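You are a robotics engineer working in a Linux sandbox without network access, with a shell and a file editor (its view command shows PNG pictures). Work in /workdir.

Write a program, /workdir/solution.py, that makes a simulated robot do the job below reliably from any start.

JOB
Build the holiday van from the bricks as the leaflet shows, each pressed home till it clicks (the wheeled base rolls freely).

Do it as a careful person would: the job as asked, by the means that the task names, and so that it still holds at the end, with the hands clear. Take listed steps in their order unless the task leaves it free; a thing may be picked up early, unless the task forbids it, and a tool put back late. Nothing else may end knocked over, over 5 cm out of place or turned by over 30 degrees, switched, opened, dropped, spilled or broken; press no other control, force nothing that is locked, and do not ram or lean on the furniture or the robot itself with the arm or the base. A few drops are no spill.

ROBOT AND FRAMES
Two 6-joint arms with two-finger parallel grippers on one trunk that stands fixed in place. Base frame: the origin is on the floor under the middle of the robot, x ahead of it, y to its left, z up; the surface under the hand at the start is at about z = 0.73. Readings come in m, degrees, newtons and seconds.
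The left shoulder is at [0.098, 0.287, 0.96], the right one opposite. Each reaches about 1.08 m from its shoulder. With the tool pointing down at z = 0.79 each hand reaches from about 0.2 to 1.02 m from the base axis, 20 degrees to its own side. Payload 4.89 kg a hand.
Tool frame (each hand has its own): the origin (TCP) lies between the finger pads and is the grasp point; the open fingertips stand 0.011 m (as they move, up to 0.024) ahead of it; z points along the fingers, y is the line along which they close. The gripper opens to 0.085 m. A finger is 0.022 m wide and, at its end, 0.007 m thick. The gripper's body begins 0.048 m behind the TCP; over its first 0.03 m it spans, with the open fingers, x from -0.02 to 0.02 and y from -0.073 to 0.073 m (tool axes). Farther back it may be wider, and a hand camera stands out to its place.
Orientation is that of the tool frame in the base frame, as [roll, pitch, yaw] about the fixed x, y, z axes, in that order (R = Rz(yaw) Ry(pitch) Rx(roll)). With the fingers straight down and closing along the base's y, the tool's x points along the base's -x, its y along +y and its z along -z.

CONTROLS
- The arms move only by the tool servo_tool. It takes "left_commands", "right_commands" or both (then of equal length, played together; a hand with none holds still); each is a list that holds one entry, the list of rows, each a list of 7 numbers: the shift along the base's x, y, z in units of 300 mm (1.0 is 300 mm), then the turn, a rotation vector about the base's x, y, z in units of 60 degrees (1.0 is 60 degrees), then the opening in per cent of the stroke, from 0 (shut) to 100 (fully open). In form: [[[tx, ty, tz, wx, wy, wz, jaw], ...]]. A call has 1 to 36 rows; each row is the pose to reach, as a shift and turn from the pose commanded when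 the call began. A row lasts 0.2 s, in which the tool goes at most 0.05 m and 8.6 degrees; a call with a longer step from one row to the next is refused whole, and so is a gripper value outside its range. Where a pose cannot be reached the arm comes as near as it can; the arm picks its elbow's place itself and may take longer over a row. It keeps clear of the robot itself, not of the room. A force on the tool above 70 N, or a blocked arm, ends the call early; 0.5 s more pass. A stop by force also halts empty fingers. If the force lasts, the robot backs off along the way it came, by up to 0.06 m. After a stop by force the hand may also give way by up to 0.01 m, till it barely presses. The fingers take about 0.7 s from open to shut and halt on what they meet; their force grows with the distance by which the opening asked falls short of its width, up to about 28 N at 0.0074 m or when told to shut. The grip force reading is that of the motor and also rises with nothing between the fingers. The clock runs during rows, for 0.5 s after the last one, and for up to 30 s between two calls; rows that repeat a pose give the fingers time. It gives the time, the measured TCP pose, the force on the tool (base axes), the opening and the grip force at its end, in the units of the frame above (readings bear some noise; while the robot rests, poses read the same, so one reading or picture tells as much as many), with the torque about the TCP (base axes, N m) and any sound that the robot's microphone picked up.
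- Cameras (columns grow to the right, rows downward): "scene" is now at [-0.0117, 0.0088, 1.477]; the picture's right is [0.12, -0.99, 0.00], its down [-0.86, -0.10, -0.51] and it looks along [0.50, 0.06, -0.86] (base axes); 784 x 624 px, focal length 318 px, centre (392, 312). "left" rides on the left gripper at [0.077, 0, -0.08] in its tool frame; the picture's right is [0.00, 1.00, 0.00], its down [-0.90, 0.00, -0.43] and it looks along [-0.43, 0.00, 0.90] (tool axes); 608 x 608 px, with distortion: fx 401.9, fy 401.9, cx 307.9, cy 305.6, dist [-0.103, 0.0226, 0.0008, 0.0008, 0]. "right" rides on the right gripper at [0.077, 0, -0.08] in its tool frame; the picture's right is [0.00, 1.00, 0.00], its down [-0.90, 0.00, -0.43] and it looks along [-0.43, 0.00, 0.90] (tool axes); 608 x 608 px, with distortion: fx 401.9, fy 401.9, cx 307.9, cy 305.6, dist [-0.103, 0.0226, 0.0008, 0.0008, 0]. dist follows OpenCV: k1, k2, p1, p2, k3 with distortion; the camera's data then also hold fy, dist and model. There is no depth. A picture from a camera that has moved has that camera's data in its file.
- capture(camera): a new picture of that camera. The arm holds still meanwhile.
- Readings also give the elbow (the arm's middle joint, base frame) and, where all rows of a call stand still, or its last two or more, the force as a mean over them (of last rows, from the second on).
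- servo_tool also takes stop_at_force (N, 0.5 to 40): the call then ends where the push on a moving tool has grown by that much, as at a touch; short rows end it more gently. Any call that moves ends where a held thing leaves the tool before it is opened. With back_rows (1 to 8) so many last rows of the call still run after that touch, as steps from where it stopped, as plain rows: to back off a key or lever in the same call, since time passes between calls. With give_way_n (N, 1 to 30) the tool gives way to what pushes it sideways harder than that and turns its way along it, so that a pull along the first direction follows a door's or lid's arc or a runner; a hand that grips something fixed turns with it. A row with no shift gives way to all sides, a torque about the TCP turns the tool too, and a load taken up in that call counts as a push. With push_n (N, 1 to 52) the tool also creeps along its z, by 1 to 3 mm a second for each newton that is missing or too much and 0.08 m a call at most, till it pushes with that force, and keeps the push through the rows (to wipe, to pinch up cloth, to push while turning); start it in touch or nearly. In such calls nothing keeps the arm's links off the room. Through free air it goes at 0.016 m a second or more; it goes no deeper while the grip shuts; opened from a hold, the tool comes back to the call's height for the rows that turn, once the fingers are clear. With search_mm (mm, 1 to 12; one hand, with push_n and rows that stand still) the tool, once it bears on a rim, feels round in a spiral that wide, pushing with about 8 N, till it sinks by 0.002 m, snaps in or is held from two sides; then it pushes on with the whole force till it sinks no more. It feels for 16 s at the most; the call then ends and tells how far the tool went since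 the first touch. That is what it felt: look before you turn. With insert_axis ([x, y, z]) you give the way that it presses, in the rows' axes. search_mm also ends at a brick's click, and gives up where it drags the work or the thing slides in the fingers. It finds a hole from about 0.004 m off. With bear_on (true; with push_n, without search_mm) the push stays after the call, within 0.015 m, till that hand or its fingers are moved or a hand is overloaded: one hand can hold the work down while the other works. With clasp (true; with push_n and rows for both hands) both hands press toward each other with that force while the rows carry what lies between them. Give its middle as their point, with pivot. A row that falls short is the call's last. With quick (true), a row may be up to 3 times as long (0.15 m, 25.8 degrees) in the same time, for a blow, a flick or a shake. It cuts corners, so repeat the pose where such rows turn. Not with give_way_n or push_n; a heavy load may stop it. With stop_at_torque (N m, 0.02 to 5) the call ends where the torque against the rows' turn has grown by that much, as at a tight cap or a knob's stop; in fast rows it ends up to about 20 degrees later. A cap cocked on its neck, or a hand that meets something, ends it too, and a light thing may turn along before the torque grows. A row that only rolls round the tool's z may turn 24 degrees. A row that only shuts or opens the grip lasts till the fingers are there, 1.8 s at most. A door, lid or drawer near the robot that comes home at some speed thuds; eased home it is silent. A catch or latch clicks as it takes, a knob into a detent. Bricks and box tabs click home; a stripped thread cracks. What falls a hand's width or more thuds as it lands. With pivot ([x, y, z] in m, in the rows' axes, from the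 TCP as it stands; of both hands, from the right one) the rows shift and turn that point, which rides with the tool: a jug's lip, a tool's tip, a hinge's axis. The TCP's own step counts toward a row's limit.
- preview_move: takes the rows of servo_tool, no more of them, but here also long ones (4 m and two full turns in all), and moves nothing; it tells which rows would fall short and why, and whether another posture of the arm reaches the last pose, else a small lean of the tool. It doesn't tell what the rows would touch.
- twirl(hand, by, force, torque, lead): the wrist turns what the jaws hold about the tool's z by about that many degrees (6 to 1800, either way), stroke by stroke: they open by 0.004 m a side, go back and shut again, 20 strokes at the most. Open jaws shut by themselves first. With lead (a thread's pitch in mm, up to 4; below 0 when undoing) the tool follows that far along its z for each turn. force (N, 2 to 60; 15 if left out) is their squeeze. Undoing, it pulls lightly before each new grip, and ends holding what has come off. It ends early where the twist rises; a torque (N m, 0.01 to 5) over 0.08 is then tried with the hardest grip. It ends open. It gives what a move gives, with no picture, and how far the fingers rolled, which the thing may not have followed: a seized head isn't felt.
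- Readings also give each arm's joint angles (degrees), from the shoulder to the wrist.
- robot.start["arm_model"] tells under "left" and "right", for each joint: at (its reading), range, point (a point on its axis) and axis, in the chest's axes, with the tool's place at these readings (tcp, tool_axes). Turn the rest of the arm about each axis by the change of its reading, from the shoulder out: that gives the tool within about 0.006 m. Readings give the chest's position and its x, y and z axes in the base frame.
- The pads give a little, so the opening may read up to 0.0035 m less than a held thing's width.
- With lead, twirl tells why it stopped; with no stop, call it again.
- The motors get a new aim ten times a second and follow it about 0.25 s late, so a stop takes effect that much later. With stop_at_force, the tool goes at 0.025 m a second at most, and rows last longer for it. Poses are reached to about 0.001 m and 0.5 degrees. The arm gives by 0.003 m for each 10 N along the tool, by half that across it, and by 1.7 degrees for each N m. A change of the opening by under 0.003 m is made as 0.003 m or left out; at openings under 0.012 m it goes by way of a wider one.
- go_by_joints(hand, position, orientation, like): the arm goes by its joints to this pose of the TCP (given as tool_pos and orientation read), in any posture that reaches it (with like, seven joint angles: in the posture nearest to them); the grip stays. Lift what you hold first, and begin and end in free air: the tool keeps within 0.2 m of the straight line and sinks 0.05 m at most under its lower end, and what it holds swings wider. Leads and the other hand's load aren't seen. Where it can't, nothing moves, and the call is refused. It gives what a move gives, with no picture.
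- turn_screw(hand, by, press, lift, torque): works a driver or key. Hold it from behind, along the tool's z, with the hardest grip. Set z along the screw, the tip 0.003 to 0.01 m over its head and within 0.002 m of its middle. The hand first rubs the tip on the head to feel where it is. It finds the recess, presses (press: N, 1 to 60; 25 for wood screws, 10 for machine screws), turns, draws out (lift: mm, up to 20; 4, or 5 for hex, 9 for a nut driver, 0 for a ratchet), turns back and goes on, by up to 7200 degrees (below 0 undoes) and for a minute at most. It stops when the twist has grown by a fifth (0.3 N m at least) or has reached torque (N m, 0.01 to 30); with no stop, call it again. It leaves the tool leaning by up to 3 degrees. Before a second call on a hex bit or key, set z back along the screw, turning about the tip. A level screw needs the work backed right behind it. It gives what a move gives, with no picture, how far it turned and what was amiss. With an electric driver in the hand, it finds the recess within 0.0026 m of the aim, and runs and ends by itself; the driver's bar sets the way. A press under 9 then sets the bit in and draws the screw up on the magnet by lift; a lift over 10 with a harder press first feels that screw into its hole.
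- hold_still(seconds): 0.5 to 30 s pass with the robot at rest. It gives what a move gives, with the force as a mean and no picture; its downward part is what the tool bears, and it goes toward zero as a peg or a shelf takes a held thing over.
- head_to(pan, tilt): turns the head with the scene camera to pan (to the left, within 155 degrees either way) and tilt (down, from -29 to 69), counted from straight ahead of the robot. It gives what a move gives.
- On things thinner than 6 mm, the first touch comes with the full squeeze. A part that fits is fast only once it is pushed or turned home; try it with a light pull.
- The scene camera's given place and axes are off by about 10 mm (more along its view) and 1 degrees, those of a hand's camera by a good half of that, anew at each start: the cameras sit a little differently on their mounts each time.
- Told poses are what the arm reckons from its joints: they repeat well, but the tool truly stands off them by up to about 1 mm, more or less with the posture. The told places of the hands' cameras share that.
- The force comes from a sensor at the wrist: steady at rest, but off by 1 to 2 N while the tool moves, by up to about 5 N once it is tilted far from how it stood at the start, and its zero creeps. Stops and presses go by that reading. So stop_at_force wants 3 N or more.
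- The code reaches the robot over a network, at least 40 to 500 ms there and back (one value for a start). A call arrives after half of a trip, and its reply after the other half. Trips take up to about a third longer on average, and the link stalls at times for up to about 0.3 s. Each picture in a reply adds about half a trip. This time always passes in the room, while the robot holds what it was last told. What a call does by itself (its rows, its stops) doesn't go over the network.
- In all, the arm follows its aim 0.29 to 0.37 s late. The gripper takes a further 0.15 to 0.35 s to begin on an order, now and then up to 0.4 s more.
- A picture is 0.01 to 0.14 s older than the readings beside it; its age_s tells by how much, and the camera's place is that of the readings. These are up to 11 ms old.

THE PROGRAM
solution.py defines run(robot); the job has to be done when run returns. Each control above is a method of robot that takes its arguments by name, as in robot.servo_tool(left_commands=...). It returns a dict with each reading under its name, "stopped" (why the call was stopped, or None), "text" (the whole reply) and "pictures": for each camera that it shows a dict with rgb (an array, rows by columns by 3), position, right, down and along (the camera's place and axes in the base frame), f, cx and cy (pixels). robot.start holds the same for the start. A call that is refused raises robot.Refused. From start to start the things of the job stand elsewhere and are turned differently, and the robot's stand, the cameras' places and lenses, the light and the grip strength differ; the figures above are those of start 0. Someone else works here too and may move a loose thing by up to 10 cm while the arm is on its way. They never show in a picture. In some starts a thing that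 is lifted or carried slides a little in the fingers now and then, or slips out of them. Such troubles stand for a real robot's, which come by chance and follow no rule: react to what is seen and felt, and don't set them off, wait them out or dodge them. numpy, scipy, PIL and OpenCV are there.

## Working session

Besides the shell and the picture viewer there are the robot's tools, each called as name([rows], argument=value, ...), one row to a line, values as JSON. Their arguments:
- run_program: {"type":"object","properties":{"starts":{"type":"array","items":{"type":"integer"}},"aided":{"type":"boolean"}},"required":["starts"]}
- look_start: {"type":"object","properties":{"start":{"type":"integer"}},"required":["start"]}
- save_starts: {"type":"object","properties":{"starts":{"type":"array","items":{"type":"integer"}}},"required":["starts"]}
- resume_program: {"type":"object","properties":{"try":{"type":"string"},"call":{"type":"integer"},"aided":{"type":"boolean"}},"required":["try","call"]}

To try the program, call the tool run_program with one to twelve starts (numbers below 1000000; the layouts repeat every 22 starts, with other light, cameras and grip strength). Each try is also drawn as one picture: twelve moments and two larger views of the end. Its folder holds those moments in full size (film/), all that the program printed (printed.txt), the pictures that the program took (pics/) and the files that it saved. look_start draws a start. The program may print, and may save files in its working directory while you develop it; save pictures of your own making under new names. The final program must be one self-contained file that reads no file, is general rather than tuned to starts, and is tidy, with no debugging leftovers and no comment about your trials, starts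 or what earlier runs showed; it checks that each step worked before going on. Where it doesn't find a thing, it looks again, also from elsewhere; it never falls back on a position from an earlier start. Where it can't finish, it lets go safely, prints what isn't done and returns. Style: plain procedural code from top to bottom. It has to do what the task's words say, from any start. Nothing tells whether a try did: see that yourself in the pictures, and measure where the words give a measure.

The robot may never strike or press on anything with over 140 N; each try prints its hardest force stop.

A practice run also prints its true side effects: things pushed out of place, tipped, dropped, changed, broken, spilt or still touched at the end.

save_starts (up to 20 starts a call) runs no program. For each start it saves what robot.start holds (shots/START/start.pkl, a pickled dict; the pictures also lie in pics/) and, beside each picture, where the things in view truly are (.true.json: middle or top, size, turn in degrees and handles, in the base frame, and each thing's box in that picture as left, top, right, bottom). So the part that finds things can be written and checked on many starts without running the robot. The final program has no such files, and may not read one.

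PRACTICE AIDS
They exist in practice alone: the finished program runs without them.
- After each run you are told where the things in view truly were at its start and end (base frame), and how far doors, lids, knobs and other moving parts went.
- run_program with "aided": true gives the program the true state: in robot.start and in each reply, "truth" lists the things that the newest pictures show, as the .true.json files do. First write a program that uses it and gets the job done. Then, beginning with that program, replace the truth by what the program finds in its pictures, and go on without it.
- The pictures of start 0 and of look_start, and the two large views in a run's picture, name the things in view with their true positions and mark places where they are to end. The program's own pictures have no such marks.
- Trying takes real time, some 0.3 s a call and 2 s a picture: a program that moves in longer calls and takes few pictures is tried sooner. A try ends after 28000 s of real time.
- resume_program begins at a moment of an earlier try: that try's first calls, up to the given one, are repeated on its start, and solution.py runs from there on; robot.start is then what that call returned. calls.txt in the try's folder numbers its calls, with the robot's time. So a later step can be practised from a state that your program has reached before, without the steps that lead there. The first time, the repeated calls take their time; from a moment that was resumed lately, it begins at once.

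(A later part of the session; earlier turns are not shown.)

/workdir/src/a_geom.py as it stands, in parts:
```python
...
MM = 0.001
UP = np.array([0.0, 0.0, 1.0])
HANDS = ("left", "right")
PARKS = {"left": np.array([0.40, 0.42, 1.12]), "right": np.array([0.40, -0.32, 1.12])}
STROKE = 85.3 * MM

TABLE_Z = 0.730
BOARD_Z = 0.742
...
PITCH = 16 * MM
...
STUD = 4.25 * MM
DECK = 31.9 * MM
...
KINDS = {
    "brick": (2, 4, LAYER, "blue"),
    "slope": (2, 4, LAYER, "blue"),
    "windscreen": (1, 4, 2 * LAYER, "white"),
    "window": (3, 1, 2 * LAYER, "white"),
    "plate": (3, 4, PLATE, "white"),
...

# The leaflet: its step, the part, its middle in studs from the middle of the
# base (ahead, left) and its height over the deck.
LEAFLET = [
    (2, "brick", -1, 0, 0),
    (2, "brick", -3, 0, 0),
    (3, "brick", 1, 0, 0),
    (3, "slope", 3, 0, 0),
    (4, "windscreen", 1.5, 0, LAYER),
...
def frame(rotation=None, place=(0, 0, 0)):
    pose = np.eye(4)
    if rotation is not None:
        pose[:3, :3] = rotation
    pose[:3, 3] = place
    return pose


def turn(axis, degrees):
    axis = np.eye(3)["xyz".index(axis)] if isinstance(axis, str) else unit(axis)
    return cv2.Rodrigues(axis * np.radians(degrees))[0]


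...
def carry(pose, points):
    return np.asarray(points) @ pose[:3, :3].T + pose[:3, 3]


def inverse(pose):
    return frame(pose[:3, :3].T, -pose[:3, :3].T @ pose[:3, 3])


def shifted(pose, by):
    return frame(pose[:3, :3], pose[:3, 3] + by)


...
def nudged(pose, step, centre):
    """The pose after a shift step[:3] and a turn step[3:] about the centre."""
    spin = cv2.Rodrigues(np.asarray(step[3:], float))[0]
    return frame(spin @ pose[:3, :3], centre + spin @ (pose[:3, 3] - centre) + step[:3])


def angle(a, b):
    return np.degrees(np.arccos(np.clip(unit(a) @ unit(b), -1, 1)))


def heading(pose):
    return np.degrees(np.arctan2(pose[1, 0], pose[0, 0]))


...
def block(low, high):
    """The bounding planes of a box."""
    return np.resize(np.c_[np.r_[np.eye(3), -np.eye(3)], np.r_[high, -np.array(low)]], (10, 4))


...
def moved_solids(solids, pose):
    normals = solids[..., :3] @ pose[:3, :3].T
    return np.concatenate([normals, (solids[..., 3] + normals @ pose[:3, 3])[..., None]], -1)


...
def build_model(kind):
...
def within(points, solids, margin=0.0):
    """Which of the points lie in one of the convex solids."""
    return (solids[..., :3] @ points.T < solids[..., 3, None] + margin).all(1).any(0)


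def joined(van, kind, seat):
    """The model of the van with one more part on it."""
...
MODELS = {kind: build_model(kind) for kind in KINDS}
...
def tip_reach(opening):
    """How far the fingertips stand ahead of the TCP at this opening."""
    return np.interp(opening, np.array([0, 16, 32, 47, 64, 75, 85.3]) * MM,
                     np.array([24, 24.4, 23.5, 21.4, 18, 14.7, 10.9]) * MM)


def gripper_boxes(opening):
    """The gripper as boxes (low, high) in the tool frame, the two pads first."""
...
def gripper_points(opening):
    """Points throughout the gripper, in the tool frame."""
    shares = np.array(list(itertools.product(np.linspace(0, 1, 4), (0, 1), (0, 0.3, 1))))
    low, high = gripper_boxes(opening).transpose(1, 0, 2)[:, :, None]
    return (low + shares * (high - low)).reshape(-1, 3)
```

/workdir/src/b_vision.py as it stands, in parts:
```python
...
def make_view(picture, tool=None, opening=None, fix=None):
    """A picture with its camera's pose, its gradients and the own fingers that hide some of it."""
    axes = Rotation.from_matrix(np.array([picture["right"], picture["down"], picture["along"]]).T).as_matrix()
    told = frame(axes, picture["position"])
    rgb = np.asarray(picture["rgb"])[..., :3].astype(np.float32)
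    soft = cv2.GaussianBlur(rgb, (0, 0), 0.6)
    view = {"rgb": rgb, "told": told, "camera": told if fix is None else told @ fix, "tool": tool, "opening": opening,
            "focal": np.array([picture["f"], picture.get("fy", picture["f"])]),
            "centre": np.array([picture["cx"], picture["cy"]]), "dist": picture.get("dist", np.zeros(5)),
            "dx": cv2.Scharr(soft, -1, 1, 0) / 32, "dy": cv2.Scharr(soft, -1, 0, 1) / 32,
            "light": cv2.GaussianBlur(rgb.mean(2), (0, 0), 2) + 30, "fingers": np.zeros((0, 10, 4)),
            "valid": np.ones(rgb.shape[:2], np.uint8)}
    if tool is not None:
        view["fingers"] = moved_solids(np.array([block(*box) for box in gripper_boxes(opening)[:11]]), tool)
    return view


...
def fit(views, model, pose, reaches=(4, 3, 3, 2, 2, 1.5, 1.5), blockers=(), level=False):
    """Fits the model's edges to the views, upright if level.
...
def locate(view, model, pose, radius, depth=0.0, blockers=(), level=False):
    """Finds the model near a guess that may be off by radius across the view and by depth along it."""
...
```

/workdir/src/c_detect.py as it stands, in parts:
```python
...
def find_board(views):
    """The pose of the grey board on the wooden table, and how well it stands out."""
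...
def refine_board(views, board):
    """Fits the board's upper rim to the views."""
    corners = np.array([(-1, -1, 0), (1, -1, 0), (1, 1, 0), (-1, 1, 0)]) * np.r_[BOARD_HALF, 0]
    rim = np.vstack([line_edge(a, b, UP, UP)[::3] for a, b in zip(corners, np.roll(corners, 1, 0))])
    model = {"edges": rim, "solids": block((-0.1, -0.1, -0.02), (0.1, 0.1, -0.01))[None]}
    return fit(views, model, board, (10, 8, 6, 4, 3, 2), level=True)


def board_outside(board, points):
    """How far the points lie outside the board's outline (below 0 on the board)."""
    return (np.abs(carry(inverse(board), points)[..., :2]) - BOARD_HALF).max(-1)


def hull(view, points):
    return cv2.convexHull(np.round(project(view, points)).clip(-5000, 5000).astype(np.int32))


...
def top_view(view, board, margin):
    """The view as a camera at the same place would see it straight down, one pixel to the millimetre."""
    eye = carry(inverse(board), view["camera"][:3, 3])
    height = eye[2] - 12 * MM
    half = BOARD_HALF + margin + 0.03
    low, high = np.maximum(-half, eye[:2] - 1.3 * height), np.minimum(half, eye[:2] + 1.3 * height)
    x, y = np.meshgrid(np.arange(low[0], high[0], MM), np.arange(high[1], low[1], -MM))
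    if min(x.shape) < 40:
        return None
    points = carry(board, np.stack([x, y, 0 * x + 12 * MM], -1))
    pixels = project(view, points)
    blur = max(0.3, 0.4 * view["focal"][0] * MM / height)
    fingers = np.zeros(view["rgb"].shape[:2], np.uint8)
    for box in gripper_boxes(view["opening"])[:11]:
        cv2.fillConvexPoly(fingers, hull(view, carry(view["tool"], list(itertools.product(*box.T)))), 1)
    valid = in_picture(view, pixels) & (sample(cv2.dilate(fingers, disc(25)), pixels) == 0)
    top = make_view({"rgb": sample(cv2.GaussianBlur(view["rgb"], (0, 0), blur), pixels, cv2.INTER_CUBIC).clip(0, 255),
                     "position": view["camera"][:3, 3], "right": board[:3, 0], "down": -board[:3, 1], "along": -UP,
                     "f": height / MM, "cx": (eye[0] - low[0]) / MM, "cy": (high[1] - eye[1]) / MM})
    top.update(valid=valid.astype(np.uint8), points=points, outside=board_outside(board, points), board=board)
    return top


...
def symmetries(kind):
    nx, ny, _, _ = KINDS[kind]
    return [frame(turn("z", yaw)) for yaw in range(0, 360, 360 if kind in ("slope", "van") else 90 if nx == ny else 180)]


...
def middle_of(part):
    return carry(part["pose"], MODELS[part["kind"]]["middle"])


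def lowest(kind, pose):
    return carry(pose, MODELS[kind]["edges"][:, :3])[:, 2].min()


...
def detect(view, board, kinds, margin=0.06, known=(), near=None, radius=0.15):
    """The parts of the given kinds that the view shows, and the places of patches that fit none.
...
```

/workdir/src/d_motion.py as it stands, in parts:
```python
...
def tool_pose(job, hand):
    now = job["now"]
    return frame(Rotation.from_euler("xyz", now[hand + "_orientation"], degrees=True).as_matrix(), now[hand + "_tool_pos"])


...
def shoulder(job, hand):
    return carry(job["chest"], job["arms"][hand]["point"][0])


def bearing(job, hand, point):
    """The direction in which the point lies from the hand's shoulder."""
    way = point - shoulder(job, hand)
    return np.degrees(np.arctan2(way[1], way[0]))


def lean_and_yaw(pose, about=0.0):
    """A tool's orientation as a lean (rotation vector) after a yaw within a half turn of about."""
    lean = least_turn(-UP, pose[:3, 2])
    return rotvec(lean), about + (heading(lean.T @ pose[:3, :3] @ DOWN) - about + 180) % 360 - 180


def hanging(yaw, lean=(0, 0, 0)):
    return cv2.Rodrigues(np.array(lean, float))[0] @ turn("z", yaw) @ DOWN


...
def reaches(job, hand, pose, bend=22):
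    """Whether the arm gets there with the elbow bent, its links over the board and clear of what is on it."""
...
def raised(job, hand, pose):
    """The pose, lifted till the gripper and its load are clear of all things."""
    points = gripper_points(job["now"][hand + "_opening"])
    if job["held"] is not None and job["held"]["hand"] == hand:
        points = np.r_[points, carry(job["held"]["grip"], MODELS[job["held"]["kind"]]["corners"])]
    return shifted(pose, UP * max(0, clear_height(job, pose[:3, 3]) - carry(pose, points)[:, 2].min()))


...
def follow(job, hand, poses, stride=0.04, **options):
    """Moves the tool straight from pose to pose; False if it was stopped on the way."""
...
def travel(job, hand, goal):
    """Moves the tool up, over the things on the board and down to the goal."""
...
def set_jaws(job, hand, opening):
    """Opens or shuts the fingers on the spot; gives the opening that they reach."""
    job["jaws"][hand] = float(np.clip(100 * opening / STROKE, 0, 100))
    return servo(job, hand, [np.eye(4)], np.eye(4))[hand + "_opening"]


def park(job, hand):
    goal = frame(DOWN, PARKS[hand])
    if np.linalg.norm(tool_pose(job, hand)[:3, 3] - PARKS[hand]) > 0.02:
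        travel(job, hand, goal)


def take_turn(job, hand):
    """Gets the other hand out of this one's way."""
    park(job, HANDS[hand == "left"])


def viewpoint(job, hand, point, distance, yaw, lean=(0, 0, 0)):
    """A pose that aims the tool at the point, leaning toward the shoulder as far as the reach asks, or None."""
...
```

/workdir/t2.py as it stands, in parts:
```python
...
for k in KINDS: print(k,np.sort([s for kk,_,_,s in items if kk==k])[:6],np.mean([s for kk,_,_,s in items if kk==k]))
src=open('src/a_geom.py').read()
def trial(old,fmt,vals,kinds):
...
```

View /workdir/pics/a.png

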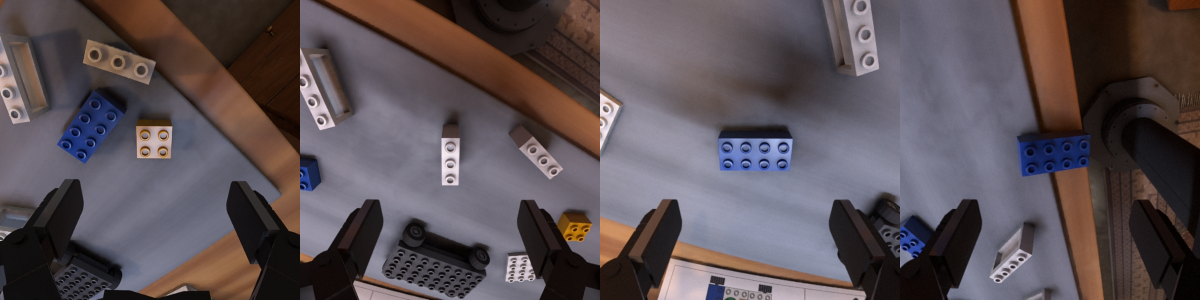

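```bash
cd /workdir; cat > src/e_plan.py <<'E'


# ---------------------------------------------------------------- planning grasps

def obstacles_near(job, place, but=None):
    """Points on all things near the place."""
    things = [part for part in job["parts"] + [job["van"]] if part is not but]
    points = np.vstack([carry(part["pose"], MODELS[part["kind"]]["skin"]) for part in things])
    return points[np.linalg.norm((points - place)[:, :2], axis=1) < 0.22]


def touches(tool, opening, points, margin):
    """Whether the gripper at this pose comes within the margin of one of the points."""
    local, boxes = carry(inverse(tool), points), gripper_boxes(opening)
    return any(((local > low - margin) & (local < high + margin)).all(1).any() for low, high in boxes)


def backed(tool, distance):
    return shifted(tool, -distance * tool[:3, 2])


def way_is_free(tool, width, opening, points, margin):
    """Whether the open gripper gets down to the pose and can shut there."""
    way = [backed(tool, distance) for distance in np.linspace(0, APPROACH, 4)]
    way += [shifted(way[-1], UP * height) for height in (0.02, 0.04, 0.06)]
    return not (touches(tool, width, points, margin) or any(touches(pose, opening, points, margin) for pose in way))


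def floor_room(job, points):
    """How far the points stay above the board or the table (the least along the last axis)."""
    floor = np.where(board_outside(job["board"], points) < 4 * MM, BOARD_Z, TABLE_Z)
    return (points[..., 2] - floor).min(-1)


def grasp_plan(job, part, hand, tool, width, snug):
    """The plan to take the part with the tool at this pose, if nothing is in the way and the arm gets there."""
    opening = min(STROKE, width + (5 if snug else 11) * MM)
    if any(np.abs(tool - failed)[:3, :3].max() < 0.1 and np.abs(tool - failed)[:3, 3].max() < 5 * MM for failed in job["failed"]):
        return None
    if not (way_is_free(tool, width, opening, obstacles_near(job, tool[:3, 3], part), (1 if snug else 3) * MM) and
            way_is_free(tool, opening, opening, carry(part["pose"], MODELS[part["kind"]]["skin"]), -1.5 * MM) and
            reaches(job, hand, tool) and reaches(job, hand, backed(tool, APPROACH))):
        return None
    return {"part": part, "hand": hand, "tool": tool, "width": width, "opening": opening}


def hands_for(job, place):
    """The hands, the one at work or else the nearer one first."""
    return sorted(HANDS, key=lambda hand: np.linalg.norm(place - shoulder(job, hand)) +
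                  0.25 * np.linalg.norm(tool_pose(job, hand)[:3, 3] - place))


def building_grip(kind, facing, offset=0.0):
    """The tool's pose on a part that is to be pressed home, the camera behind it (facing 0) or ahead (180)."""
    reach = tip_reach(2 * MODELS[kind]["high"][1])
    return frame(hanging(facing), (offset - 4 * MM * (kind == "slope"), 0, TIP_ROOM[kind] + reach))


def can_build(job, hand, seat, grip):
    tool = job["van"]["pose"] @ seat @ grip
    return reaches(job, hand, tool, 35) and reaches(job, hand, shifted(tool, 0.07 * UP))


def plan_building(job, part, seat):
    """A grasp from which the part can go straight onto the van, or None."""
    kind = part["kind"]
    width, inward = 2 * MODELS[kind]["high"][1], 0 if seat[0, 3] > 0 else 180
    least_room = -1.5 * MM if angle(part["pose"][:3, 2], UP) < 3 else 1.5 * MM
    for snug, offset, facing in itertools.product((False, True), (0, 4 * MM, -4 * MM), (inward, 180 - inward)):
        if offset and kind in ("windscreen", "green"):
            continue
        grip = building_grip(kind, facing, offset)
        for hand in hands_for(job, middle_of(part)):
            here = tool_pose(job, hand)
            poses = sorted((part["pose"] @ same for same in symmetries(kind)), key=lambda pose: -(pose @ grip)[:3, 0] @ here[:3, 0])
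            for pose in poses if can_build(job, hand, seat, grip) else ():
                tool = pose @ grip
                if angle(tool[:3, 2], -UP) < 40 and floor_room(job, carry(tool, gripper_points(width))) > least_room:
                    plan = grasp_plan(job, part, hand, tool, width, snug)
                    if plan:
                        return dict(plan, grip=inverse(grip), down=None)
    return None


def grip_faces(kind):
    """For each line along which a part can be gripped: that line, its width and points of the faces there."""
    model = MODELS[kind]
    for degrees in range(0, 180, 15 if kind == "green" else 90):
        axis, half = turn("z", degrees)[:, 0], model["high"][int(degrees == 90)]
        u, z = np.meshgrid(np.arange(-31, 32, 2) * MM, np.arange(1, 40, 2) * MM)
        points = np.outer(u, np.cross(UP, axis)) + np.outer(z, UP)
        depth = (half - 1.6 * MM) * axis
        yield axis, 2 * half, points[within(points + depth, model["bodies"]) & within(points - depth, model["bodies"])]


def free_spots(job, part, hand, builders):
    """Places on the board with room round them, that this hand and one of the builders reach, the best first."""
    grid = carry(job["board"], [(x, y, 0) for x in np.arange(-0.1, 0.101, 0.025) for y in np.arange(-0.325, 0.33, 0.025)])
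    things = [carry(other["pose"], MODELS[other["kind"]]["skin"]) for other in job["parts"] + [job["van"]] if other is not part]
    room = cKDTree(np.vstack(things + job["blocked"])[:, :2]).query(grid[:, :2])[0]
    worth = np.minimum(room, 0.085) - 0.05 * np.linalg.norm(grid - middle_of(part), axis=1)
    worth += 0.3 * np.minimum(-board_outside(job["board"], grid), 0.11)

    def handy(one, spot):
        return reaches(job, one, frame(hanging(bearing(job, one, spot)), spot + 0.03 * UP), 45)

    spots = []
    for index in np.argsort(-worth):
        spot = grid[index]
        if (room[index] > 0.047 and all(np.linalg.norm(spot - other) > 0.06 for other in spots) and
                handy(hand, spot) and any(handy(one, spot) for one in builders)):
            spots.append(spot)
            if len(spots) == 5:
                break
    return spots


def plan_setting_down(job, part, hand, grip, rest, width, spots):
    """The tool's pose that sets the part, turned by rest, down on one of the spots, or None."""
    lift = -lowest(part["kind"], frame(rest))
    for spot in spots:
        points = obstacles_near(job, spot, part)
        centred = rest @ MODELS[part["kind"]]["middle"] * (1, 1, 0)
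        tools = [frame(turn("z", yaw), spot) @ frame(rest, lift * UP - centred) @ grip for yaw in range(0, 360, 30)]
        ahead = bearing(job, hand, spot)
        for tool in sorted(tools, key=lambda tool: abs(lean_and_yaw(tool, ahead)[1] - ahead)):
            if (reaches(job, hand, tool) and reaches(job, hand, backed(tool, APPROACH)) and
                    way_is_free(tool, width, min(STROKE, width + 0.02), points, 8 * MM)):
                return tool
    return None


def best_holds(job, pose, rest, kind, axes, width, face):
    """A few places for the fingertips on the faces, with the tool's axes given, as poses in the part's frame."""
    x, z = face @ axes[:, 0], face @ axes[:, 2]
    a, b = (ticks.reshape(-1, 1) for ticks in np.meshgrid(x.mean() + np.arange(-18, 19, 3) * MM,
                                                          z.mean() + np.arange(-14, 20, 1.0) * MM))
    area = 4 * ((np.abs(x - a) < 11 * MM) & (z < b) & (z > b - 30 * MM)).sum(1)
    places = a * axes[:, 0] + (b - tip_reach(width)) * axes[:, 2]
    points = places[:, None] + gripper_points(width) @ axes.T
    room = np.minimum(floor_room(job, carry(pose, points)), (points @ rest[2]).min(1) - lowest(kind, frame(rest)))
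    worth = np.minimum(area, 200) - 4 * np.hypot(a - x.mean(), b - 8 * MM - z.mean())[:, 0] / MM + 15 * np.minimum(room / MM, 2.5)
    holds = []
    for index in np.argsort(-worth):
        if area[index] >= 44 and room[index] > 0.5 * MM and all(np.linalg.norm(places[index] - hold[:3, 3]) > 5 * MM for hold in holds):
            holds.append(frame(axes, places[index]))
            if len(holds) == 3:
                break
    return holds


def plan_tidying(job, part, builders):
    """A grasp and a free spot for setting the part down as nearly upright as can be, or None."""
    kind, pose = part["kind"], part["pose"]
    options = []
    for axis, width, face in grip_faces(kind):
        for closing, pitch in itertools.product((axis, -axis), range(-170, 181, 10)):
            along = turn(closing, pitch) @ -UP
            lean = angle(pose[:3, :3] @ along, -UP)
            for slant in {min(abs(pitch), limit) for limit in (65, 50, 35)} if lean < 62 else ():
                over = abs(pitch) - slant
                cost = 3 * over + 0.02 * (lean ** 2 + 0.7 * slant ** 2)
                axes = np.c_[np.cross(closing, along), closing, along]
                options += [(cost + 40 * snug, snug, axes, turn(closing, -np.sign(pitch) * over), width, face) for snug in (False, True)]
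    spots, hopeless = {}, set()
    for _, snug, axes, rest, width, face in sorted(options, key=lambda option: option[0]):
        for hand, grip in itertools.product(hands_for(job, middle_of(part)), best_holds(job, pose, rest, kind, axes, width, face)):
            slant = (hand, round((rest @ axes)[2, 0], 2))
            plan = slant not in hopeless and grasp_plan(job, part, hand, pose @ grip, width, snug)
            if plan:
                if hand not in spots:
                    spots[hand] = free_spots(job, part, hand, builders)
                down = plan_setting_down(job, part, hand, grip, rest, width, spots[hand])
                if down is not None:
                    return dict(plan, grip=inverse(grip), down=down)
                hopeless.add(slant)
    return None


def builders_for(job, kind, seat):
    return [hand for hand in HANDS if any(can_build(job, hand, seat, building_grip(kind, facing)) for facing in (0, 180))]


def plan_for(job, part, seat):
    """How to take the part to the van, or else to a better spot, or else a neighbour out of its way."""
    plan = plan_building(job, part, seat) or plan_tidying(job, part, builders_for(job, part["kind"], seat))
    for other in sorted(job["parts"], key=lambda other: np.linalg.norm(middle_of(other) - middle_of(part))):
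        if plan is None and other is not part and np.linalg.norm(middle_of(other) - middle_of(part)) < 0.1:
            plan = plan_tidying(job, other, HANDS)
    return plan
E
cat > src/f_task.py <<'E'


# ---------------------------------------------------------------- looking

def look(job, hand):
    picture = job["robot"].capture(camera=hand)["pictures"][hand]
    view = make_view(picture, tool_pose(job, hand), job["now"][hand + "_opening"], job["fixes"][hand])
    if job["held"] is not None:
        view["hiding"].append(carry(view["tool"] @ job["held"]["grip"], 1.2 * MODELS[job["held"]["kind"]]["corners"]))
    return view


def look_from(job, hand, point, distance, yaw, lean=(0, 0, 0)):
    """A view of the point from about that pose, or None if the hand can't get there."""
    pose = viewpoint(job, hand, point, distance, yaw, lean)
    if pose is None:
        return None
    take_turn(job, hand)
    travel(job, hand, raised(job, hand, pose))
    return look(job, hand)


def see_board(job):
    """Finds the board with the head's camera, turning the head till it stands out."""
    found = []
    for head in (None, (0, 55), (25, 50), (-25, 50), (0, 38)):
        if head is not None:
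            job["now"] = job["robot"].head_to(pan=head[0], tilt=head[1])
        found.append(find_board([make_view(job["robot"].capture(camera="scene")["pictures"]["scene"])]))
        if found[-1][1] > 0.6:
            break
    job["board"], score = max(found, key=lambda one: one[1])
    return score > 0.45


def survey_views(job, round_):
    """Views that cover the board; later rounds look from other places."""
    across, yaw = ((-0.1, 0), (0.03, 0), (-0.05, 90))[round_ % 3]
    for hand, along in (("left", 0.31), ("left", 0.1), ("right", -0.1), ("right", -0.31)):
        turned = heading(job["board"]) - yaw * np.sign(along)
        view = look_from(job, hand, carry(job["board"], (across, along, 0)), 0.29, turned)
        if view is not None:
            yield view


def track_van(job, view, radius=3 * MM, depth=3 * MM, blockers=()):
    """Fits the van near where it was; the studs repeat, so the places one stud off are tried as well."""
    found = locate(view, MODELS["van"], job["van"]["pose"], radius, depth, blockers)
    hops = [fit([view], MODELS["van"], found["pose"] @ frame(None, PITCH * np.array(hop)), blockers=blockers)
            for hop in ((1, 0, 0), (-1, 0, 0), (0, 1, 0), (0, -1, 0))]
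    found = max([found] + hops, key=lambda one: one["support"])
    if found["support"] < 0.5 or angle(found["pose"][:3, 2], UP) > 4:
        return False
    job["van"] = dict(found, kind="van")
    return True


def seek_van(job, hand):
    """Looks for the van from high up, round its last place first and then all over the board."""
    places = [] if job["van"] is None else [job["van"]["pose"][:3, 3]]
    places += list(carry(job["board"], [(x, y, 0) for x in (-0.03, 0.08) for y in (0.1, -0.12, 0.28, -0.28)]))
    for place, yaw in itertools.product(places, (0, 180 - 90)):
        view = look_from(job, hand, place, 0.27, heading(job["board"]) + yaw)
        found = [] if view is None else detect(view, job["board"], ["van"], 0.1)[0]
        if found:
            job["van"] = found[0]
            if track_van(job, view):
                return True
    return False


def calibrate(job, hand):
    """Works out how the hand's camera sits on its mount, from views of the base."""
    corners, ahead = MODELS["van"]["corners"], heading(job["board"])
    views, poses = [], []
    for yaw, lean in ((0, (0, 0, 0)), (0, (0, -22, 0)), (0, (22, 0, 0)), (0, (-22, 0, 0)), (75, (0, 0, 0)), (-75, (0, 0, 0))):
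        centre = middle_of(job["van"])
        view = look_from(job, hand, centre, 0.08, ahead + yaw, job["board"][:3, :3] @ np.radians(lean))
        before = job["van"]
        if view is not None and track_van(job, view, 7.8 * MM, 12 * MM):
            views.append(view)
            poses.append(job["van"]["pose"])
            job["van"] = before if len(views) > 1 else job["van"]
    if len(views) < 4:
        return False
    seen = [carry(inverse(view["camera"]) @ pose, corners) for view, pose in zip(views, poses)]

    def guess(x):
        return nudged(np.eye(4), x[:6], np.zeros(3)), nudged(poses[0], x[6:], poses[0][:3, 3])

    def misses(x):
        fix, base = guess(x)
        gaps = [carry(view["told"] @ fix, points) - carry(base, corners) for view, points in zip(views, seen)]
        return np.r_[np.ravel(gaps), 0.02 * x[:6], 0.3 * (base[2, 3] - BOARD_Z)] / MM

    best = least_squares(misses, np.zeros(12), x_scale=MM)
    if np.sqrt(np.mean(best.fun ** 2)) > 0.6:
        return False
    job["fixes"][hand], base = guess(best.x)
    job["van"] = dict(job["van"], pose=base)
    return True


def note_parts(job, found, sure):
    """Takes new sightings into the list of loose parts; only a sure one ousts an older one."""
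    for part in found:
        same = [old for old in job["parts"] if np.linalg.norm((middle_of(old) - middle_of(part))[:2]) < 0.02]
        if sure(part, same) or not same:
            job["parts"] = [old for old in job["parts"] if all(old is not one for one in same)] + [part]


def survey(job, round_):
    """Lists the loose parts anew."""
    views = list(survey_views(job, round_))
    if round_ == 0:
        board = refine_board(views, find_board(views)[0])["pose"]
        job["board"] = frame(board[:3, :3], (*board[:2, 3], BOARD_Z))
    job["parts"] = []
    for view in views:
        known = [job["van"]] + [part for part in job["parts"] if part["shown"] > 0.95 and part["support"] > 0.65]
        found = detect(view, job["board"], LOOSE, 0.12 if round_ else 0.06, known)[0]
        note_parts(job, found, lambda part, same: all(part["rating"] > old["rating"] for old in same))


def inspect(job, hand, part, yaw):
    """Looks at a part and its neighbours from close by; gives it as it is now, or None if it is gone."""
    place = middle_of(part)
    view = look_from(job, hand, place, 0.085, yaw)
    if view is None:
        return None
    if np.linalg.norm((place - middle_of(job["van"]))[:2]) < 0.15:
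        track_van(job, view)
    found = detect(view, job["board"], LOOSE, 0.12, [job["van"]], place, 0.1)[0]
    job["parts"] = [old for old in job["parts"] if old is not part]
    central = [one for one in found if one["shown"] > 0.9 and np.linalg.norm((middle_of(one) - place)[:2]) < 0.085]
    for one in central:
        free = fit([view], MODELS[one["kind"]], one["pose"])
        if free["support"] > one["support"] + 0.03:
            one.update(free)
    note_parts(job, found, lambda one, same: any(one is other for other in central))
    return next((one for one in central if np.linalg.norm((middle_of(one) - place)[:2]) < 0.025), None)


def see_held(job, view):
    """Fits the held part anew, as it may have slid or turned in the fingers."""
    held = job["held"]
    model, pose = MODELS[held["kind"]], view["tool"] @ held["grip"]
    best = locate(view, model, pose, 3 * MM, 3 * MM)
    for degrees in (0, 10, -10, 22, -22, 38, -38):
        if best["support"] < 0.68:
            swung = nudged(pose, np.r_[0, 0, 0, np.radians(degrees) * view["tool"][:3, 1]], carry(pose, model["middle"]))
            best = max(best, locate(view, model, swung, 9 * MM, 9 * MM), key=lambda one: one["support"])
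    if best["support"] < 0.5:
        return False
    held["grip"] = inverse(view["tool"]) @ best["pose"]
    return True


# ---------------------------------------------------------------- handling the parts

def still_held(job):
    held = job["held"]
    return abs(job["now"][held["hand"] + "_opening"] - held["width"]) < 4 * MM


def grasp(job, plan):
    """Takes the part as planned; False if the fingers met something or shut on nothing."""
    hand, tool, part = plan["hand"], plan["tool"], plan["part"]
    set_jaws(job, hand, plan["opening"])
    if travel(job, hand, backed(tool, APPROACH)) and follow(job, hand, [tool], 0.004, stop_at_force=6):
        if abs(set_jaws(job, hand, 0) - plan["width"]) < 3.5 * MM:
            job["held"] = {"hand": hand, "kind": part["kind"], "grip": plan["grip"], "width": plan["width"]}
            job["parts"] = [other for other in job["parts"] if other is not part]
            return True
        set_jaws(job, hand, plan["opening"])
    job["failed"].append(tool)
    follow(job, hand, [backed(tool, APPROACH)])
    return False


def release(job):
    """Opens the fingers and backs the hand off; gives the part as it was left."""
    held, job["held"] = job["held"], None
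    hand, tool = held["hand"], tool_pose(job, held["hand"])
    set_jaws(job, hand, held["width"] + 12 * MM)
    follow(job, hand, [backed(tool, APPROACH)], 0.02)
    return {"kind": held["kind"], "pose": tool @ held["grip"], "shown": 0.0, "support": 0.0, "rating": 0.0}


def note_loss(job):
    """The part has left the fingers; it will be looked for below them."""
    held, job["held"] = job["held"], None
    place = tool_pose(job, held["hand"])[:3, 3]
    print("The", held["kind"], "slipped out of the fingers.")
    job["parts"].append({"kind": held["kind"], "pose": frame(None, (*place[:2], BOARD_Z)), "shown": 0.0, "support": 0.0, "rating": 0.0})


def set_down(job, down):
    """Carries the held part to the tool pose down, lowers it till it touches and lets go."""
    held = job["held"]
    hand, wanted = held["hand"], down @ held["grip"]
    travel(job, hand, raised(job, hand, down))
    if still_held(job) and see_held(job, look(job, hand)):
        again = wanted @ inverse(held["grip"])
        points = carry(again, gripper_points(held["width"]))
        down = again if floor_room(job, points) > 0 and reaches(job, hand, again) else down
    down = shifted(down, UP * (BOARD_Z - lowest(held["kind"], down @ held["grip"])))
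    if still_held(job) and follow(job, hand, [shifted(down, 2.5 * MM * UP)], 0.004, stop_at_force=5):
        follow(job, hand, [shifted(down, -1.0 * MM * UP)], 0.5 * MM, stop_at_force=3)
    if not still_held(job):
        return note_loss(job)
    if tool_pose(job, hand)[2, 3] > down[2, 3] + 8 * MM and len(job["blocked"]) < 8:
        job["blocked"].append(wanted[None, :3, 3])
        return put_back(job)
    job["parts"].append(release(job))


def put_back(job):
    """Sets the held part down on a free spot, the way it hangs in the fingers or upright."""
    held = job["held"]
    hand, tool = held["hand"], tool_pose(job, held["hand"])
    part = {"kind": held["kind"], "pose": tool @ held["grip"]}
    spots = free_spots(job, part, hand, HANDS)
    rest = np.eye(3) if angle(held["grip"][:3, 2], -UP) < 40 else part["pose"][:3, :3]
    down = plan_setting_down(job, part, hand, inverse(held["grip"]), rest, held["width"], spots)
    if down is None:
        down = frame(tool[:3, :3], spots[0] if spots else job["board"][:3, 3])
    set_down(job, down)


def side_rises(job, kind, seat):
    """How high the van's parts rise right behind the seat and right ahead of it."""
    rises = [0.0, 0.0]
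    for other, place in job["built"]:
        dx, dy, dz = place[:3, 3] - seat[:3, 3]
        long, wide = (np.add(KINDS[kind][:2], KINDS[other][:2])) * PITCH / 2
        if abs(abs(dx) - long) < MM and abs(dy) < wide - MM:
            rises[int(dx > 0)] = max(rises[int(dx > 0)], dz + KINDS[other][2])
    return rises


def aim(job, seat, offset):
    """The tool's pose that puts the held part at this offset from its seat."""
    return job["van"]["pose"] @ shifted(seat, offset) @ inverse(job["held"]["grip"])


def measure(job):
    """Finds the held part and the van in one picture; gives what is amiss, if anything."""
    held = job["held"]
    if not still_held(job):
        return "lost"
    view = look(job, held["hand"])
    if not see_held(job, view) or angle(held["grip"][:3, 2], -UP) > 10:
        return "askew"
    load = moved_solids(MODELS[held["kind"]]["solids"], view["tool"] @ held["grip"])
    return None if track_van(job, view, blockers=[load]) else "no van"


def line_up(job, seat, offset):
    """Moves the held part to the offset from its seat till the picture agrees."""
    hand = job["held"]["hand"]
    for _ in range(4):
        amiss = measure(job)
        if amiss:
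            return amiss
        goal, tool = aim(job, seat, offset), tool_pose(job, hand)
        corners = carry(job["held"]["grip"], MODELS[job["held"]["kind"]]["corners"][::2])
        miss = np.abs(carry(goal, corners) - carry(tool, corners)).max(0)
        follow(job, hand, [goal], 2 * MM)
        if miss[:2].max() < 0.4 * MM:
            return None
    return None


def clicked(reply):
    return any("heard" in line and "click" in line for line in reply["text"].splitlines())


def press(job, hand, forces):
    """Pushes along the fingers, harder each time, till it clicks."""
    for force in forces:
        if clicked(servo(job, hand, [np.eye(4)] * 6, np.eye(4), push_n=force)):
            return True
    return False


def unload(job, hand, idle):
    """Raises the tool till it bears no more than it did in free air."""
    for _ in range(3):
        push = job["now"][hand + "_wrist_force"][2] - idle
        if push > 2:
            follow(job, hand, [shifted(tool_pose(job, hand), UP * 0.27 * MM * push)], 2 * MM)


def put_on(job, seat):
    """Brings the held part down on its seat and presses; gives what is amiss, if anything."""
    held = job["held"]
    hand, rises = held["hand"], side_rises(job, held["kind"], seat)
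    aside = 1.5 * MM * np.sign(round(rises[0] - rises[1], 4))
    low = max(STUD, min(rises)) + 1.5 * MM
    travel(job, hand, raised(job, hand, aim(job, seat, (aside, 0, low + 0.015))))
    amiss = measure(job)
    if amiss:
        return amiss
    goal = aim(job, seat, (aside, 0, low))
    follow(job, hand, [shifted(goal, UP * (tool_pose(job, hand)[2, 3] - goal[2, 3]))])
    if not follow(job, hand, [goal], 0.004, stop_at_force=5):
        return "blocked"
    for height in sorted({low, STUD + 1.5 * MM}, reverse=True):
        if height < low and not follow(job, hand, [aim(job, seat, height * UP)], MM, stop_at_force=6):
            return "blocked"
        amiss = line_up(job, seat, height * UP)
        if amiss:
            return amiss
    idle = job["now"][hand + "_wrist_force"][2]
    follow(job, hand, [aim(job, seat, (STUD - MM) * UP)], MM)
    job["clicked"] = press(job, hand, (12, 20, 28, 34))
    unload(job, hand, idle)
    return None


def check_seat(job, hand, kind, seat):
    """How the part just let go sits: its pose relative to its seat, or None if it isn't seen."""
    view = look(job, hand)
    guess = job["van"]["pose"] @ seat
    if not track_van(job, view, blockers=[moved_solids(MODELS[kind]["solids"], guess)]):
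        return None
    van = moved_solids(MODELS["van"]["bodies"], job["van"]["pose"])
    found = locate(view, MODELS[kind], job["van"]["pose"] @ shifted(seat, MM * UP), 3 * MM, 3 * MM, [van])
    return inverse(job["van"]["pose"] @ seat) @ found["pose"] if found["support"] > 0.5 else None


def fetch(job, kind, seat):
    """Gets a part of this kind into a hand, held so that it can be pressed on."""
    rounds = itertools.count(1)
    for _ in range(16):
        choice = [part for part in job["parts"] if part["kind"] == kind]
        if not choice:
            round_ = next(rounds)
            if round_ > 3:
                return False
            survey(job, round_)
            continue
        part = min(choice, key=lambda one: angle(one["pose"][:3, 2], UP) + 100 * np.linalg.norm(middle_of(one) - middle_of(job["van"])))
        plan = plan_for(job, part, seat)
        target = plan["part"] if plan else part
        hand = plan["hand"] if plan else hands_for(job, middle_of(part))[0]
        ahead = bearing(job, hand, middle_of(target))
        seen = inspect(job, hand, target, lean_and_yaw(plan["tool"], ahead)[1] if plan else ahead)
        if seen is None or target is part and seen["kind"] != kind:
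            continue
        plan = plan_for(job, seen, seat) if target is part else plan_tidying(job, seen, HANDS)
        if plan is None or plan["hand"] != hand or plan["part"] is not seen or not grasp(job, plan):
            continue
        if plan["down"] is None:
            return True
        set_down(job, plan["down"])
    return False


def build(job, kind, seat):
    """Puts one part of the leaflet on the van."""
    for _ in range(5):
        if job["held"] is None and not fetch(job, kind, seat):
            return False
        hand = job["held"]["hand"]
        amiss = put_on(job, seat)
        if amiss:
            print("Placing the", kind + ":", amiss)
            if not still_held(job):
                note_loss(job)
            elif amiss == "askew":
                put_back(job)
            elif amiss == "no van" and not seek_van(job, hand):
                return False
            continue
        part = release(job)
        sits = check_seat(job, hand, kind, seat)
        if job["clicked"]:
            MODELS["van"] = joined(MODELS["van"], kind, seat)
            job["built"].append((kind, seat))
            return True
        return False
    return False


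def prepare(job):
    """Finds the board and the base, checks the cameras and lists the parts; gives what is amiss, if anything."""
    for hand in HANDS:
        park(job, hand)
    if not see_board(job):
        return "the board wasn't found"
    for hand in HANDS:
        for attempt in range(4):
            if (job["van"] is not None and attempt == 0 or seek_van(job, hand)) and calibrate(job, hand):
                break
        else:
            return "the base wasn't found"
    survey(job, 0)
    return None


def run(robot):
    start = robot.start
    MODELS["van"] = build_model("van")
    job = {"robot": robot, "now": start, "arms": start["arm_model"],
           "chest": frame(np.transpose(start["chest axes"]), start["chest position"]),
           "jaws": dict.fromkeys(HANDS, 100.0), "fixes": dict.fromkeys(HANDS), "board": None, "van": None,
           "held": None, "parts": [], "built": [], "failed": [], "blocked": []}
    amiss = prepare(job)
    for step, kind, ahead, left, height in LEAFLET:
        if amiss is None and not build(job, kind, frame(None, (ahead * PITCH, left * PITCH, DECK + height))):
            amiss = "the %s of step %d and all after it aren't on" % (kind, step)
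    if job["held"] is not None:
        put_back(job)
    for hand in HANDS:
        park(job, hand)
    print("The van is built." if amiss is None else "Not done: %s." % amiss)
E
python3 - <<'E'
s=open('src/a_geom.py').read()
s=s.replace('''# The leaflet:''','''LOOSE = [kind for kind in KINDS if kind != "van"]

# How far the fingertips stay above a part's underside when it is pressed on.
TIP_ROOM = {"brick": 3 * MM, "slope": 2 * MM, "windscreen": 14 * MM, "window": 16 * MM, "plate": 0.8 * MM,
            "red": 6.5 * MM, "yellow": 6.5 * MM, "green": 6.5 * MM}

# The leaflet:''').replace("STROKE = 85.3 * MM","STROKE = 85.3 * MM\nAPPROACH = 0.055")
open('src/a_geom.py','w').write(s)
s=open('src/b_vision.py').read()
s=s.replace('''        view["fingers"] = moved_solids(np.array([block(*box) for box in gripper_boxes(opening)[:11]]), tool)
''','''        boxes = gripper_boxes(opening)[:11]
        view["fingers"] = moved_solids(np.array([block(*box) for box in boxes]), tool)
        view["hiding"] = [carry(tool, list(itertools.product(*box.T))) for box in boxes]
''')
open('src/b_vision.py','w').write(s)
s=open('src/c_detect.py').read()
s=s.replace('''    for box in gripper_boxes(view["opening"])[:11]:
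        cv2.fillConvexPoly(fingers, hull(view, carry(view["tool"], list(itertools.product(*box.T)))), 1)''','''    for corners in view["hiding"]:
        cv2.fillConvexPoly(fingers, hull(view, corners), 1)''')
open('src/c_detect.py','w').write(s)
s=open('src/f_task.py').read().replace("(0, 180 - 90)","(0, 90)"); open('src/f_task.py','w').write(s)
E
cat > devtail.py <<'E'


# ======== dev harness
import time as _t, pickle as _pk, traceback as _tb, os as _os
np.set_printoptions(precision=2, suppress=True, linewidth=200)
_L = open('log.txt', 'a'); _T0 = _t.time(); _depth = [0]; _J = {}; _calls = [0]; _views = []
def _log(*a):
    print('%4d %3d ' % (_t.time() - _T0, _calls[0]) + ' ' * _depth[0], *a, file=_L, flush=True)
def _p(pose): return '[%.1f %.1f %.1f y%.1f t%.1f]' % (*(pose[:3, 3] * 1000), heading(pose), min(angle(pose[:3, 2], UP), 999))
def _s(x):
    if isinstance(x, np.ndarray): return _p(x) if x.shape == (4, 4) else str(np.round(x * 1000, 1))
    if isinstance(x, dict):
        if 'robot' in x: return ''
        if 'rgb' in x: return 'view%d' % x.get('n', -1)
        if 'tool' in x and 'part' in x: return '<%s %s tool%s w%.0f/%.0f %s>' % (x['hand'], x['part']['kind'], _p(x['tool']), x['width'] * 1e3, x['opening'] * 1e3, 'BUILD' if x['down'] is None else 'down' + _p(x['down']) + _p(x['down'] @ x['grip']))
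        if 'pose' in x: return '%s%s s%.2f/%.2f r%.0f' % (x.get('kind', ''), _p(x['pose']), x.get('support', 0), x.get('shown', 0), x.get('rating', 0))
        return 'dict'
    if isinstance(x, (list, tuple)): return '(' + ', '.join(_s(i) for i in x) + ')'
    if isinstance(x, float): return '%.4g' % x
    return str(x)
def _wrap(name, after=None, enter=True):
    f = globals()[name]
    def g(*a, **k):
        if enter: _log('>', name, _s([x for x in a if not (isinstance(x, dict) and 'robot' in x)]))
        _depth[0] += 1
        try: r = f(*a, **k)
        finally: _depth[0] -= 1
        if not enter or r is not None or after: _log('<' if enter else '=', name, _s(r), after(*a) if after else '')
        return r
    globals()[name] = g
_servo0, _look0, _build0 = servo, look, build
def servo(job, hand, poses, start, **o):
    r = _servo0(job, hand, poses, start, **o); _calls[0] += 1
    heard = [l for l in r['text'].split('\n') if 'heard' in l]
    tool = tool_pose(job, hand); err = (tool[:3, 3] - poses[-1][:3, 3]) * 1000 if np.any(start != np.eye(4)) else ''
    _log('.', hand[0], len(poses), o or '', _p(tool), err, 'F', r[hand + '_wrist_force'], 'w%.1f' % (r[hand + '_opening'] * 1000), 't%.0f' % r['time_s'], *heard, ('STOP ' + str(r['stopped'])) if r['stopped'] else '')
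    return r
def look(job, hand):
    v = _look0(job, hand); _calls[0] += 1; v['n'] = len(_views); _views.append(1)
    _pk.dump(dict({k: v[k] for k in v if k not in ('dx', 'dy', 'light', 'rgb', 'valid')}, rgb=v['rgb'].astype(np.uint8), job={k: job[k] for k in job if k not in ('robot', 'now')}, now={k: x for k, x in job['now'].items() if k != 'pictures'}), open('view%03d.pkl' % v['n'], 'wb'))
    _log('look', hand, 'view%d' % v['n']); return v
def build(job, kind, seat):
    _pk.dump(({k: job[k] for k in job if k not in ('robot', 'now')}, MODELS['van']), open('state%02d.pkl' % len(job['built']), 'wb'))
    _log('#### BUILD', len(job['built']), kind); _J['job'] = job
    if len(job['built']) >= _LIMIT: return False
    return _build0(job, kind, seat)
for _n in ('see_board', 'seek_van', 'inspect', 'grasp', 'set_down', 'put_back', 'put_on', 'line_up', 'press', 'release', 'fetch'): _wrap(_n)
_wrap('calibrate', lambda job, hand: '' if job['fixes'][hand] is None else _p(job['fixes'][hand]) + _p(job['van']['pose']))
_wrap('survey', lambda job, r: _p(job['board']) + ' n=%d\n     ' % len(job['parts']) + '\n     '.join(_s(p) for p in job['parts']))
_wrap('track_van', lambda job, *a: _s(job['van']), False)
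_wrap('see_held', lambda job, *a: _p(job['held']['grip']), False)
for _n in ('plan_for', 'detect', 'check_seat'): _wrap(_n, None, False)
_run0 = run
def run(robot):
    try: _run0(robot)
    except Exception: _log(_tb.format_exc()); print(_tb.format_exc()[-600:])
    _log('END'); print('real %.0f s, %d calls' % (_t.time() - _T0, _calls[0]))
E
cat > mk.sh <<'E'
#!/bin/bash
# mk.sh [limit] : dev build ; mk.sh final : clean build
cd /workdir; cat src/[a-z]_*.py > solution.py
if [ "$1" != final ]; then cat devtail.py >> solution.py; echo "_LIMIT = ${1:-99}" >> solution.py; fi
python3 -m py_compile solution.py && wc -l solution.py
E
chmod +x mk.sh; ./mk.sh 3
```

```text
1619 solution.py
```

run_program(starts=[0])

```text
start 0: the program ran to its end; ended at 329 s after 136 calls; force stops 1, the hardest at 91 N; side effects: none; picture: runs/010_start0/film.png
truly, at the start (base frame, m): dark grey wheeled base middle [0.509, 0.111, 0.76], turned -92.0 degrees; blue two-by-four brick middle [0.324, 0.065, 0.754], turned -156.0 degrees; blue two-by-four brick middle [0.417, 0.311, 0.754], turned -177.0 degrees; blue two-by-four brick middle [0.371, 0.44, 0.746], turned 178.0 degrees; blue two-by-four sloped brick middle [0.462, -0.316, 0.754], turned -3.0 degrees; blue two-by-four brick middle [0.487, 0.397, 0.754], turned -71.0 degrees; white one-by-four window frame middle [0.327, 0.269, 0.763], turned 53.0 degrees; white one-by-three window frame middle [0.286, 0.364, 0.763], turned -167.0 degrees; white one-by-three window frame middle [0.314, 0.13, 0.763], turned -3.0 degrees; blue two-by-four brick middle [0.398, -0.172, 0.754], turned 44.0 degrees; white three-by-four building plate middle [0.286, -0.025, 0.747], turned -85.0 degrees; white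 three-by-four building plate middle [0.481, -0.239, 0.747], turned 159.0 degrees; red two-by-two brick middle [0.312, -0.227, 0.754], turned 103.0 degrees; yellow two-by-two brick middle [0.438, 0.218, 0.754], turned 42.0 degrees; green round brick middle [0.309, -0.361, 0.754], turned 147.0 degrees; toy wheel middle [0.548, 0.061, 0.756], turned to -0.0 degrees (shut 0.0, open 360.0)
truly, at the end (base frame, m): dark grey wheeled base middle [0.509, 0.11, 0.76], turned -92.0 degrees; blue two-by-four brick middle [0.509, 0.094, 0.786], turned 178.0 degrees; blue two-by-four brick middle [0.508, 0.062, 0.786], turned -2.0 degrees; blue two-by-four brick middle [0.371, 0.44, 0.746], turned 178.0 degrees; blue two-by-four sloped brick middle [0.462, -0.316, 0.754], turned -3.0 degrees; blue two-by-four brick middle [0.51, 0.126, 0.786], turned -2.0 degrees; white one-by-four window frame middle [0.327, 0.269, 0.763], turned 53.0 degrees; white one-by-three window frame middle [0.286, 0.364, 0.763], turned -167.0 degrees; white one-by-three window frame middle [0.314, 0.13, 0.763], turned -3.0 degrees; blue two-by-four brick middle [0.398, -0.172, 0.754], turned 44.0 degrees; white three-by-four building plate middle [0.287, -0.025, 0.747], turned -85.0 degrees; white three-by-four building plate middle [0.481, -0.239, 0.747], turned 159.0 degrees; red two-by-two brick middle [0.312, -0.227, 0.754], turned 103.0 degrees; yellow two-by-two brick middle [0.438, 0.218, 0.754], turned 42.0 degrees; green round brick middle [0.309, -0.361, 0.754], turned 147.0 degrees
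truly, parts that move: toy wheel turns from 0 (shut) to 360 (open) degrees: -0 at the start, -8.7 to 12 on the way, 11.9 at the end
Not done: the slope of step 3 and all after it aren't on.
real 639 s, 135 calls
```

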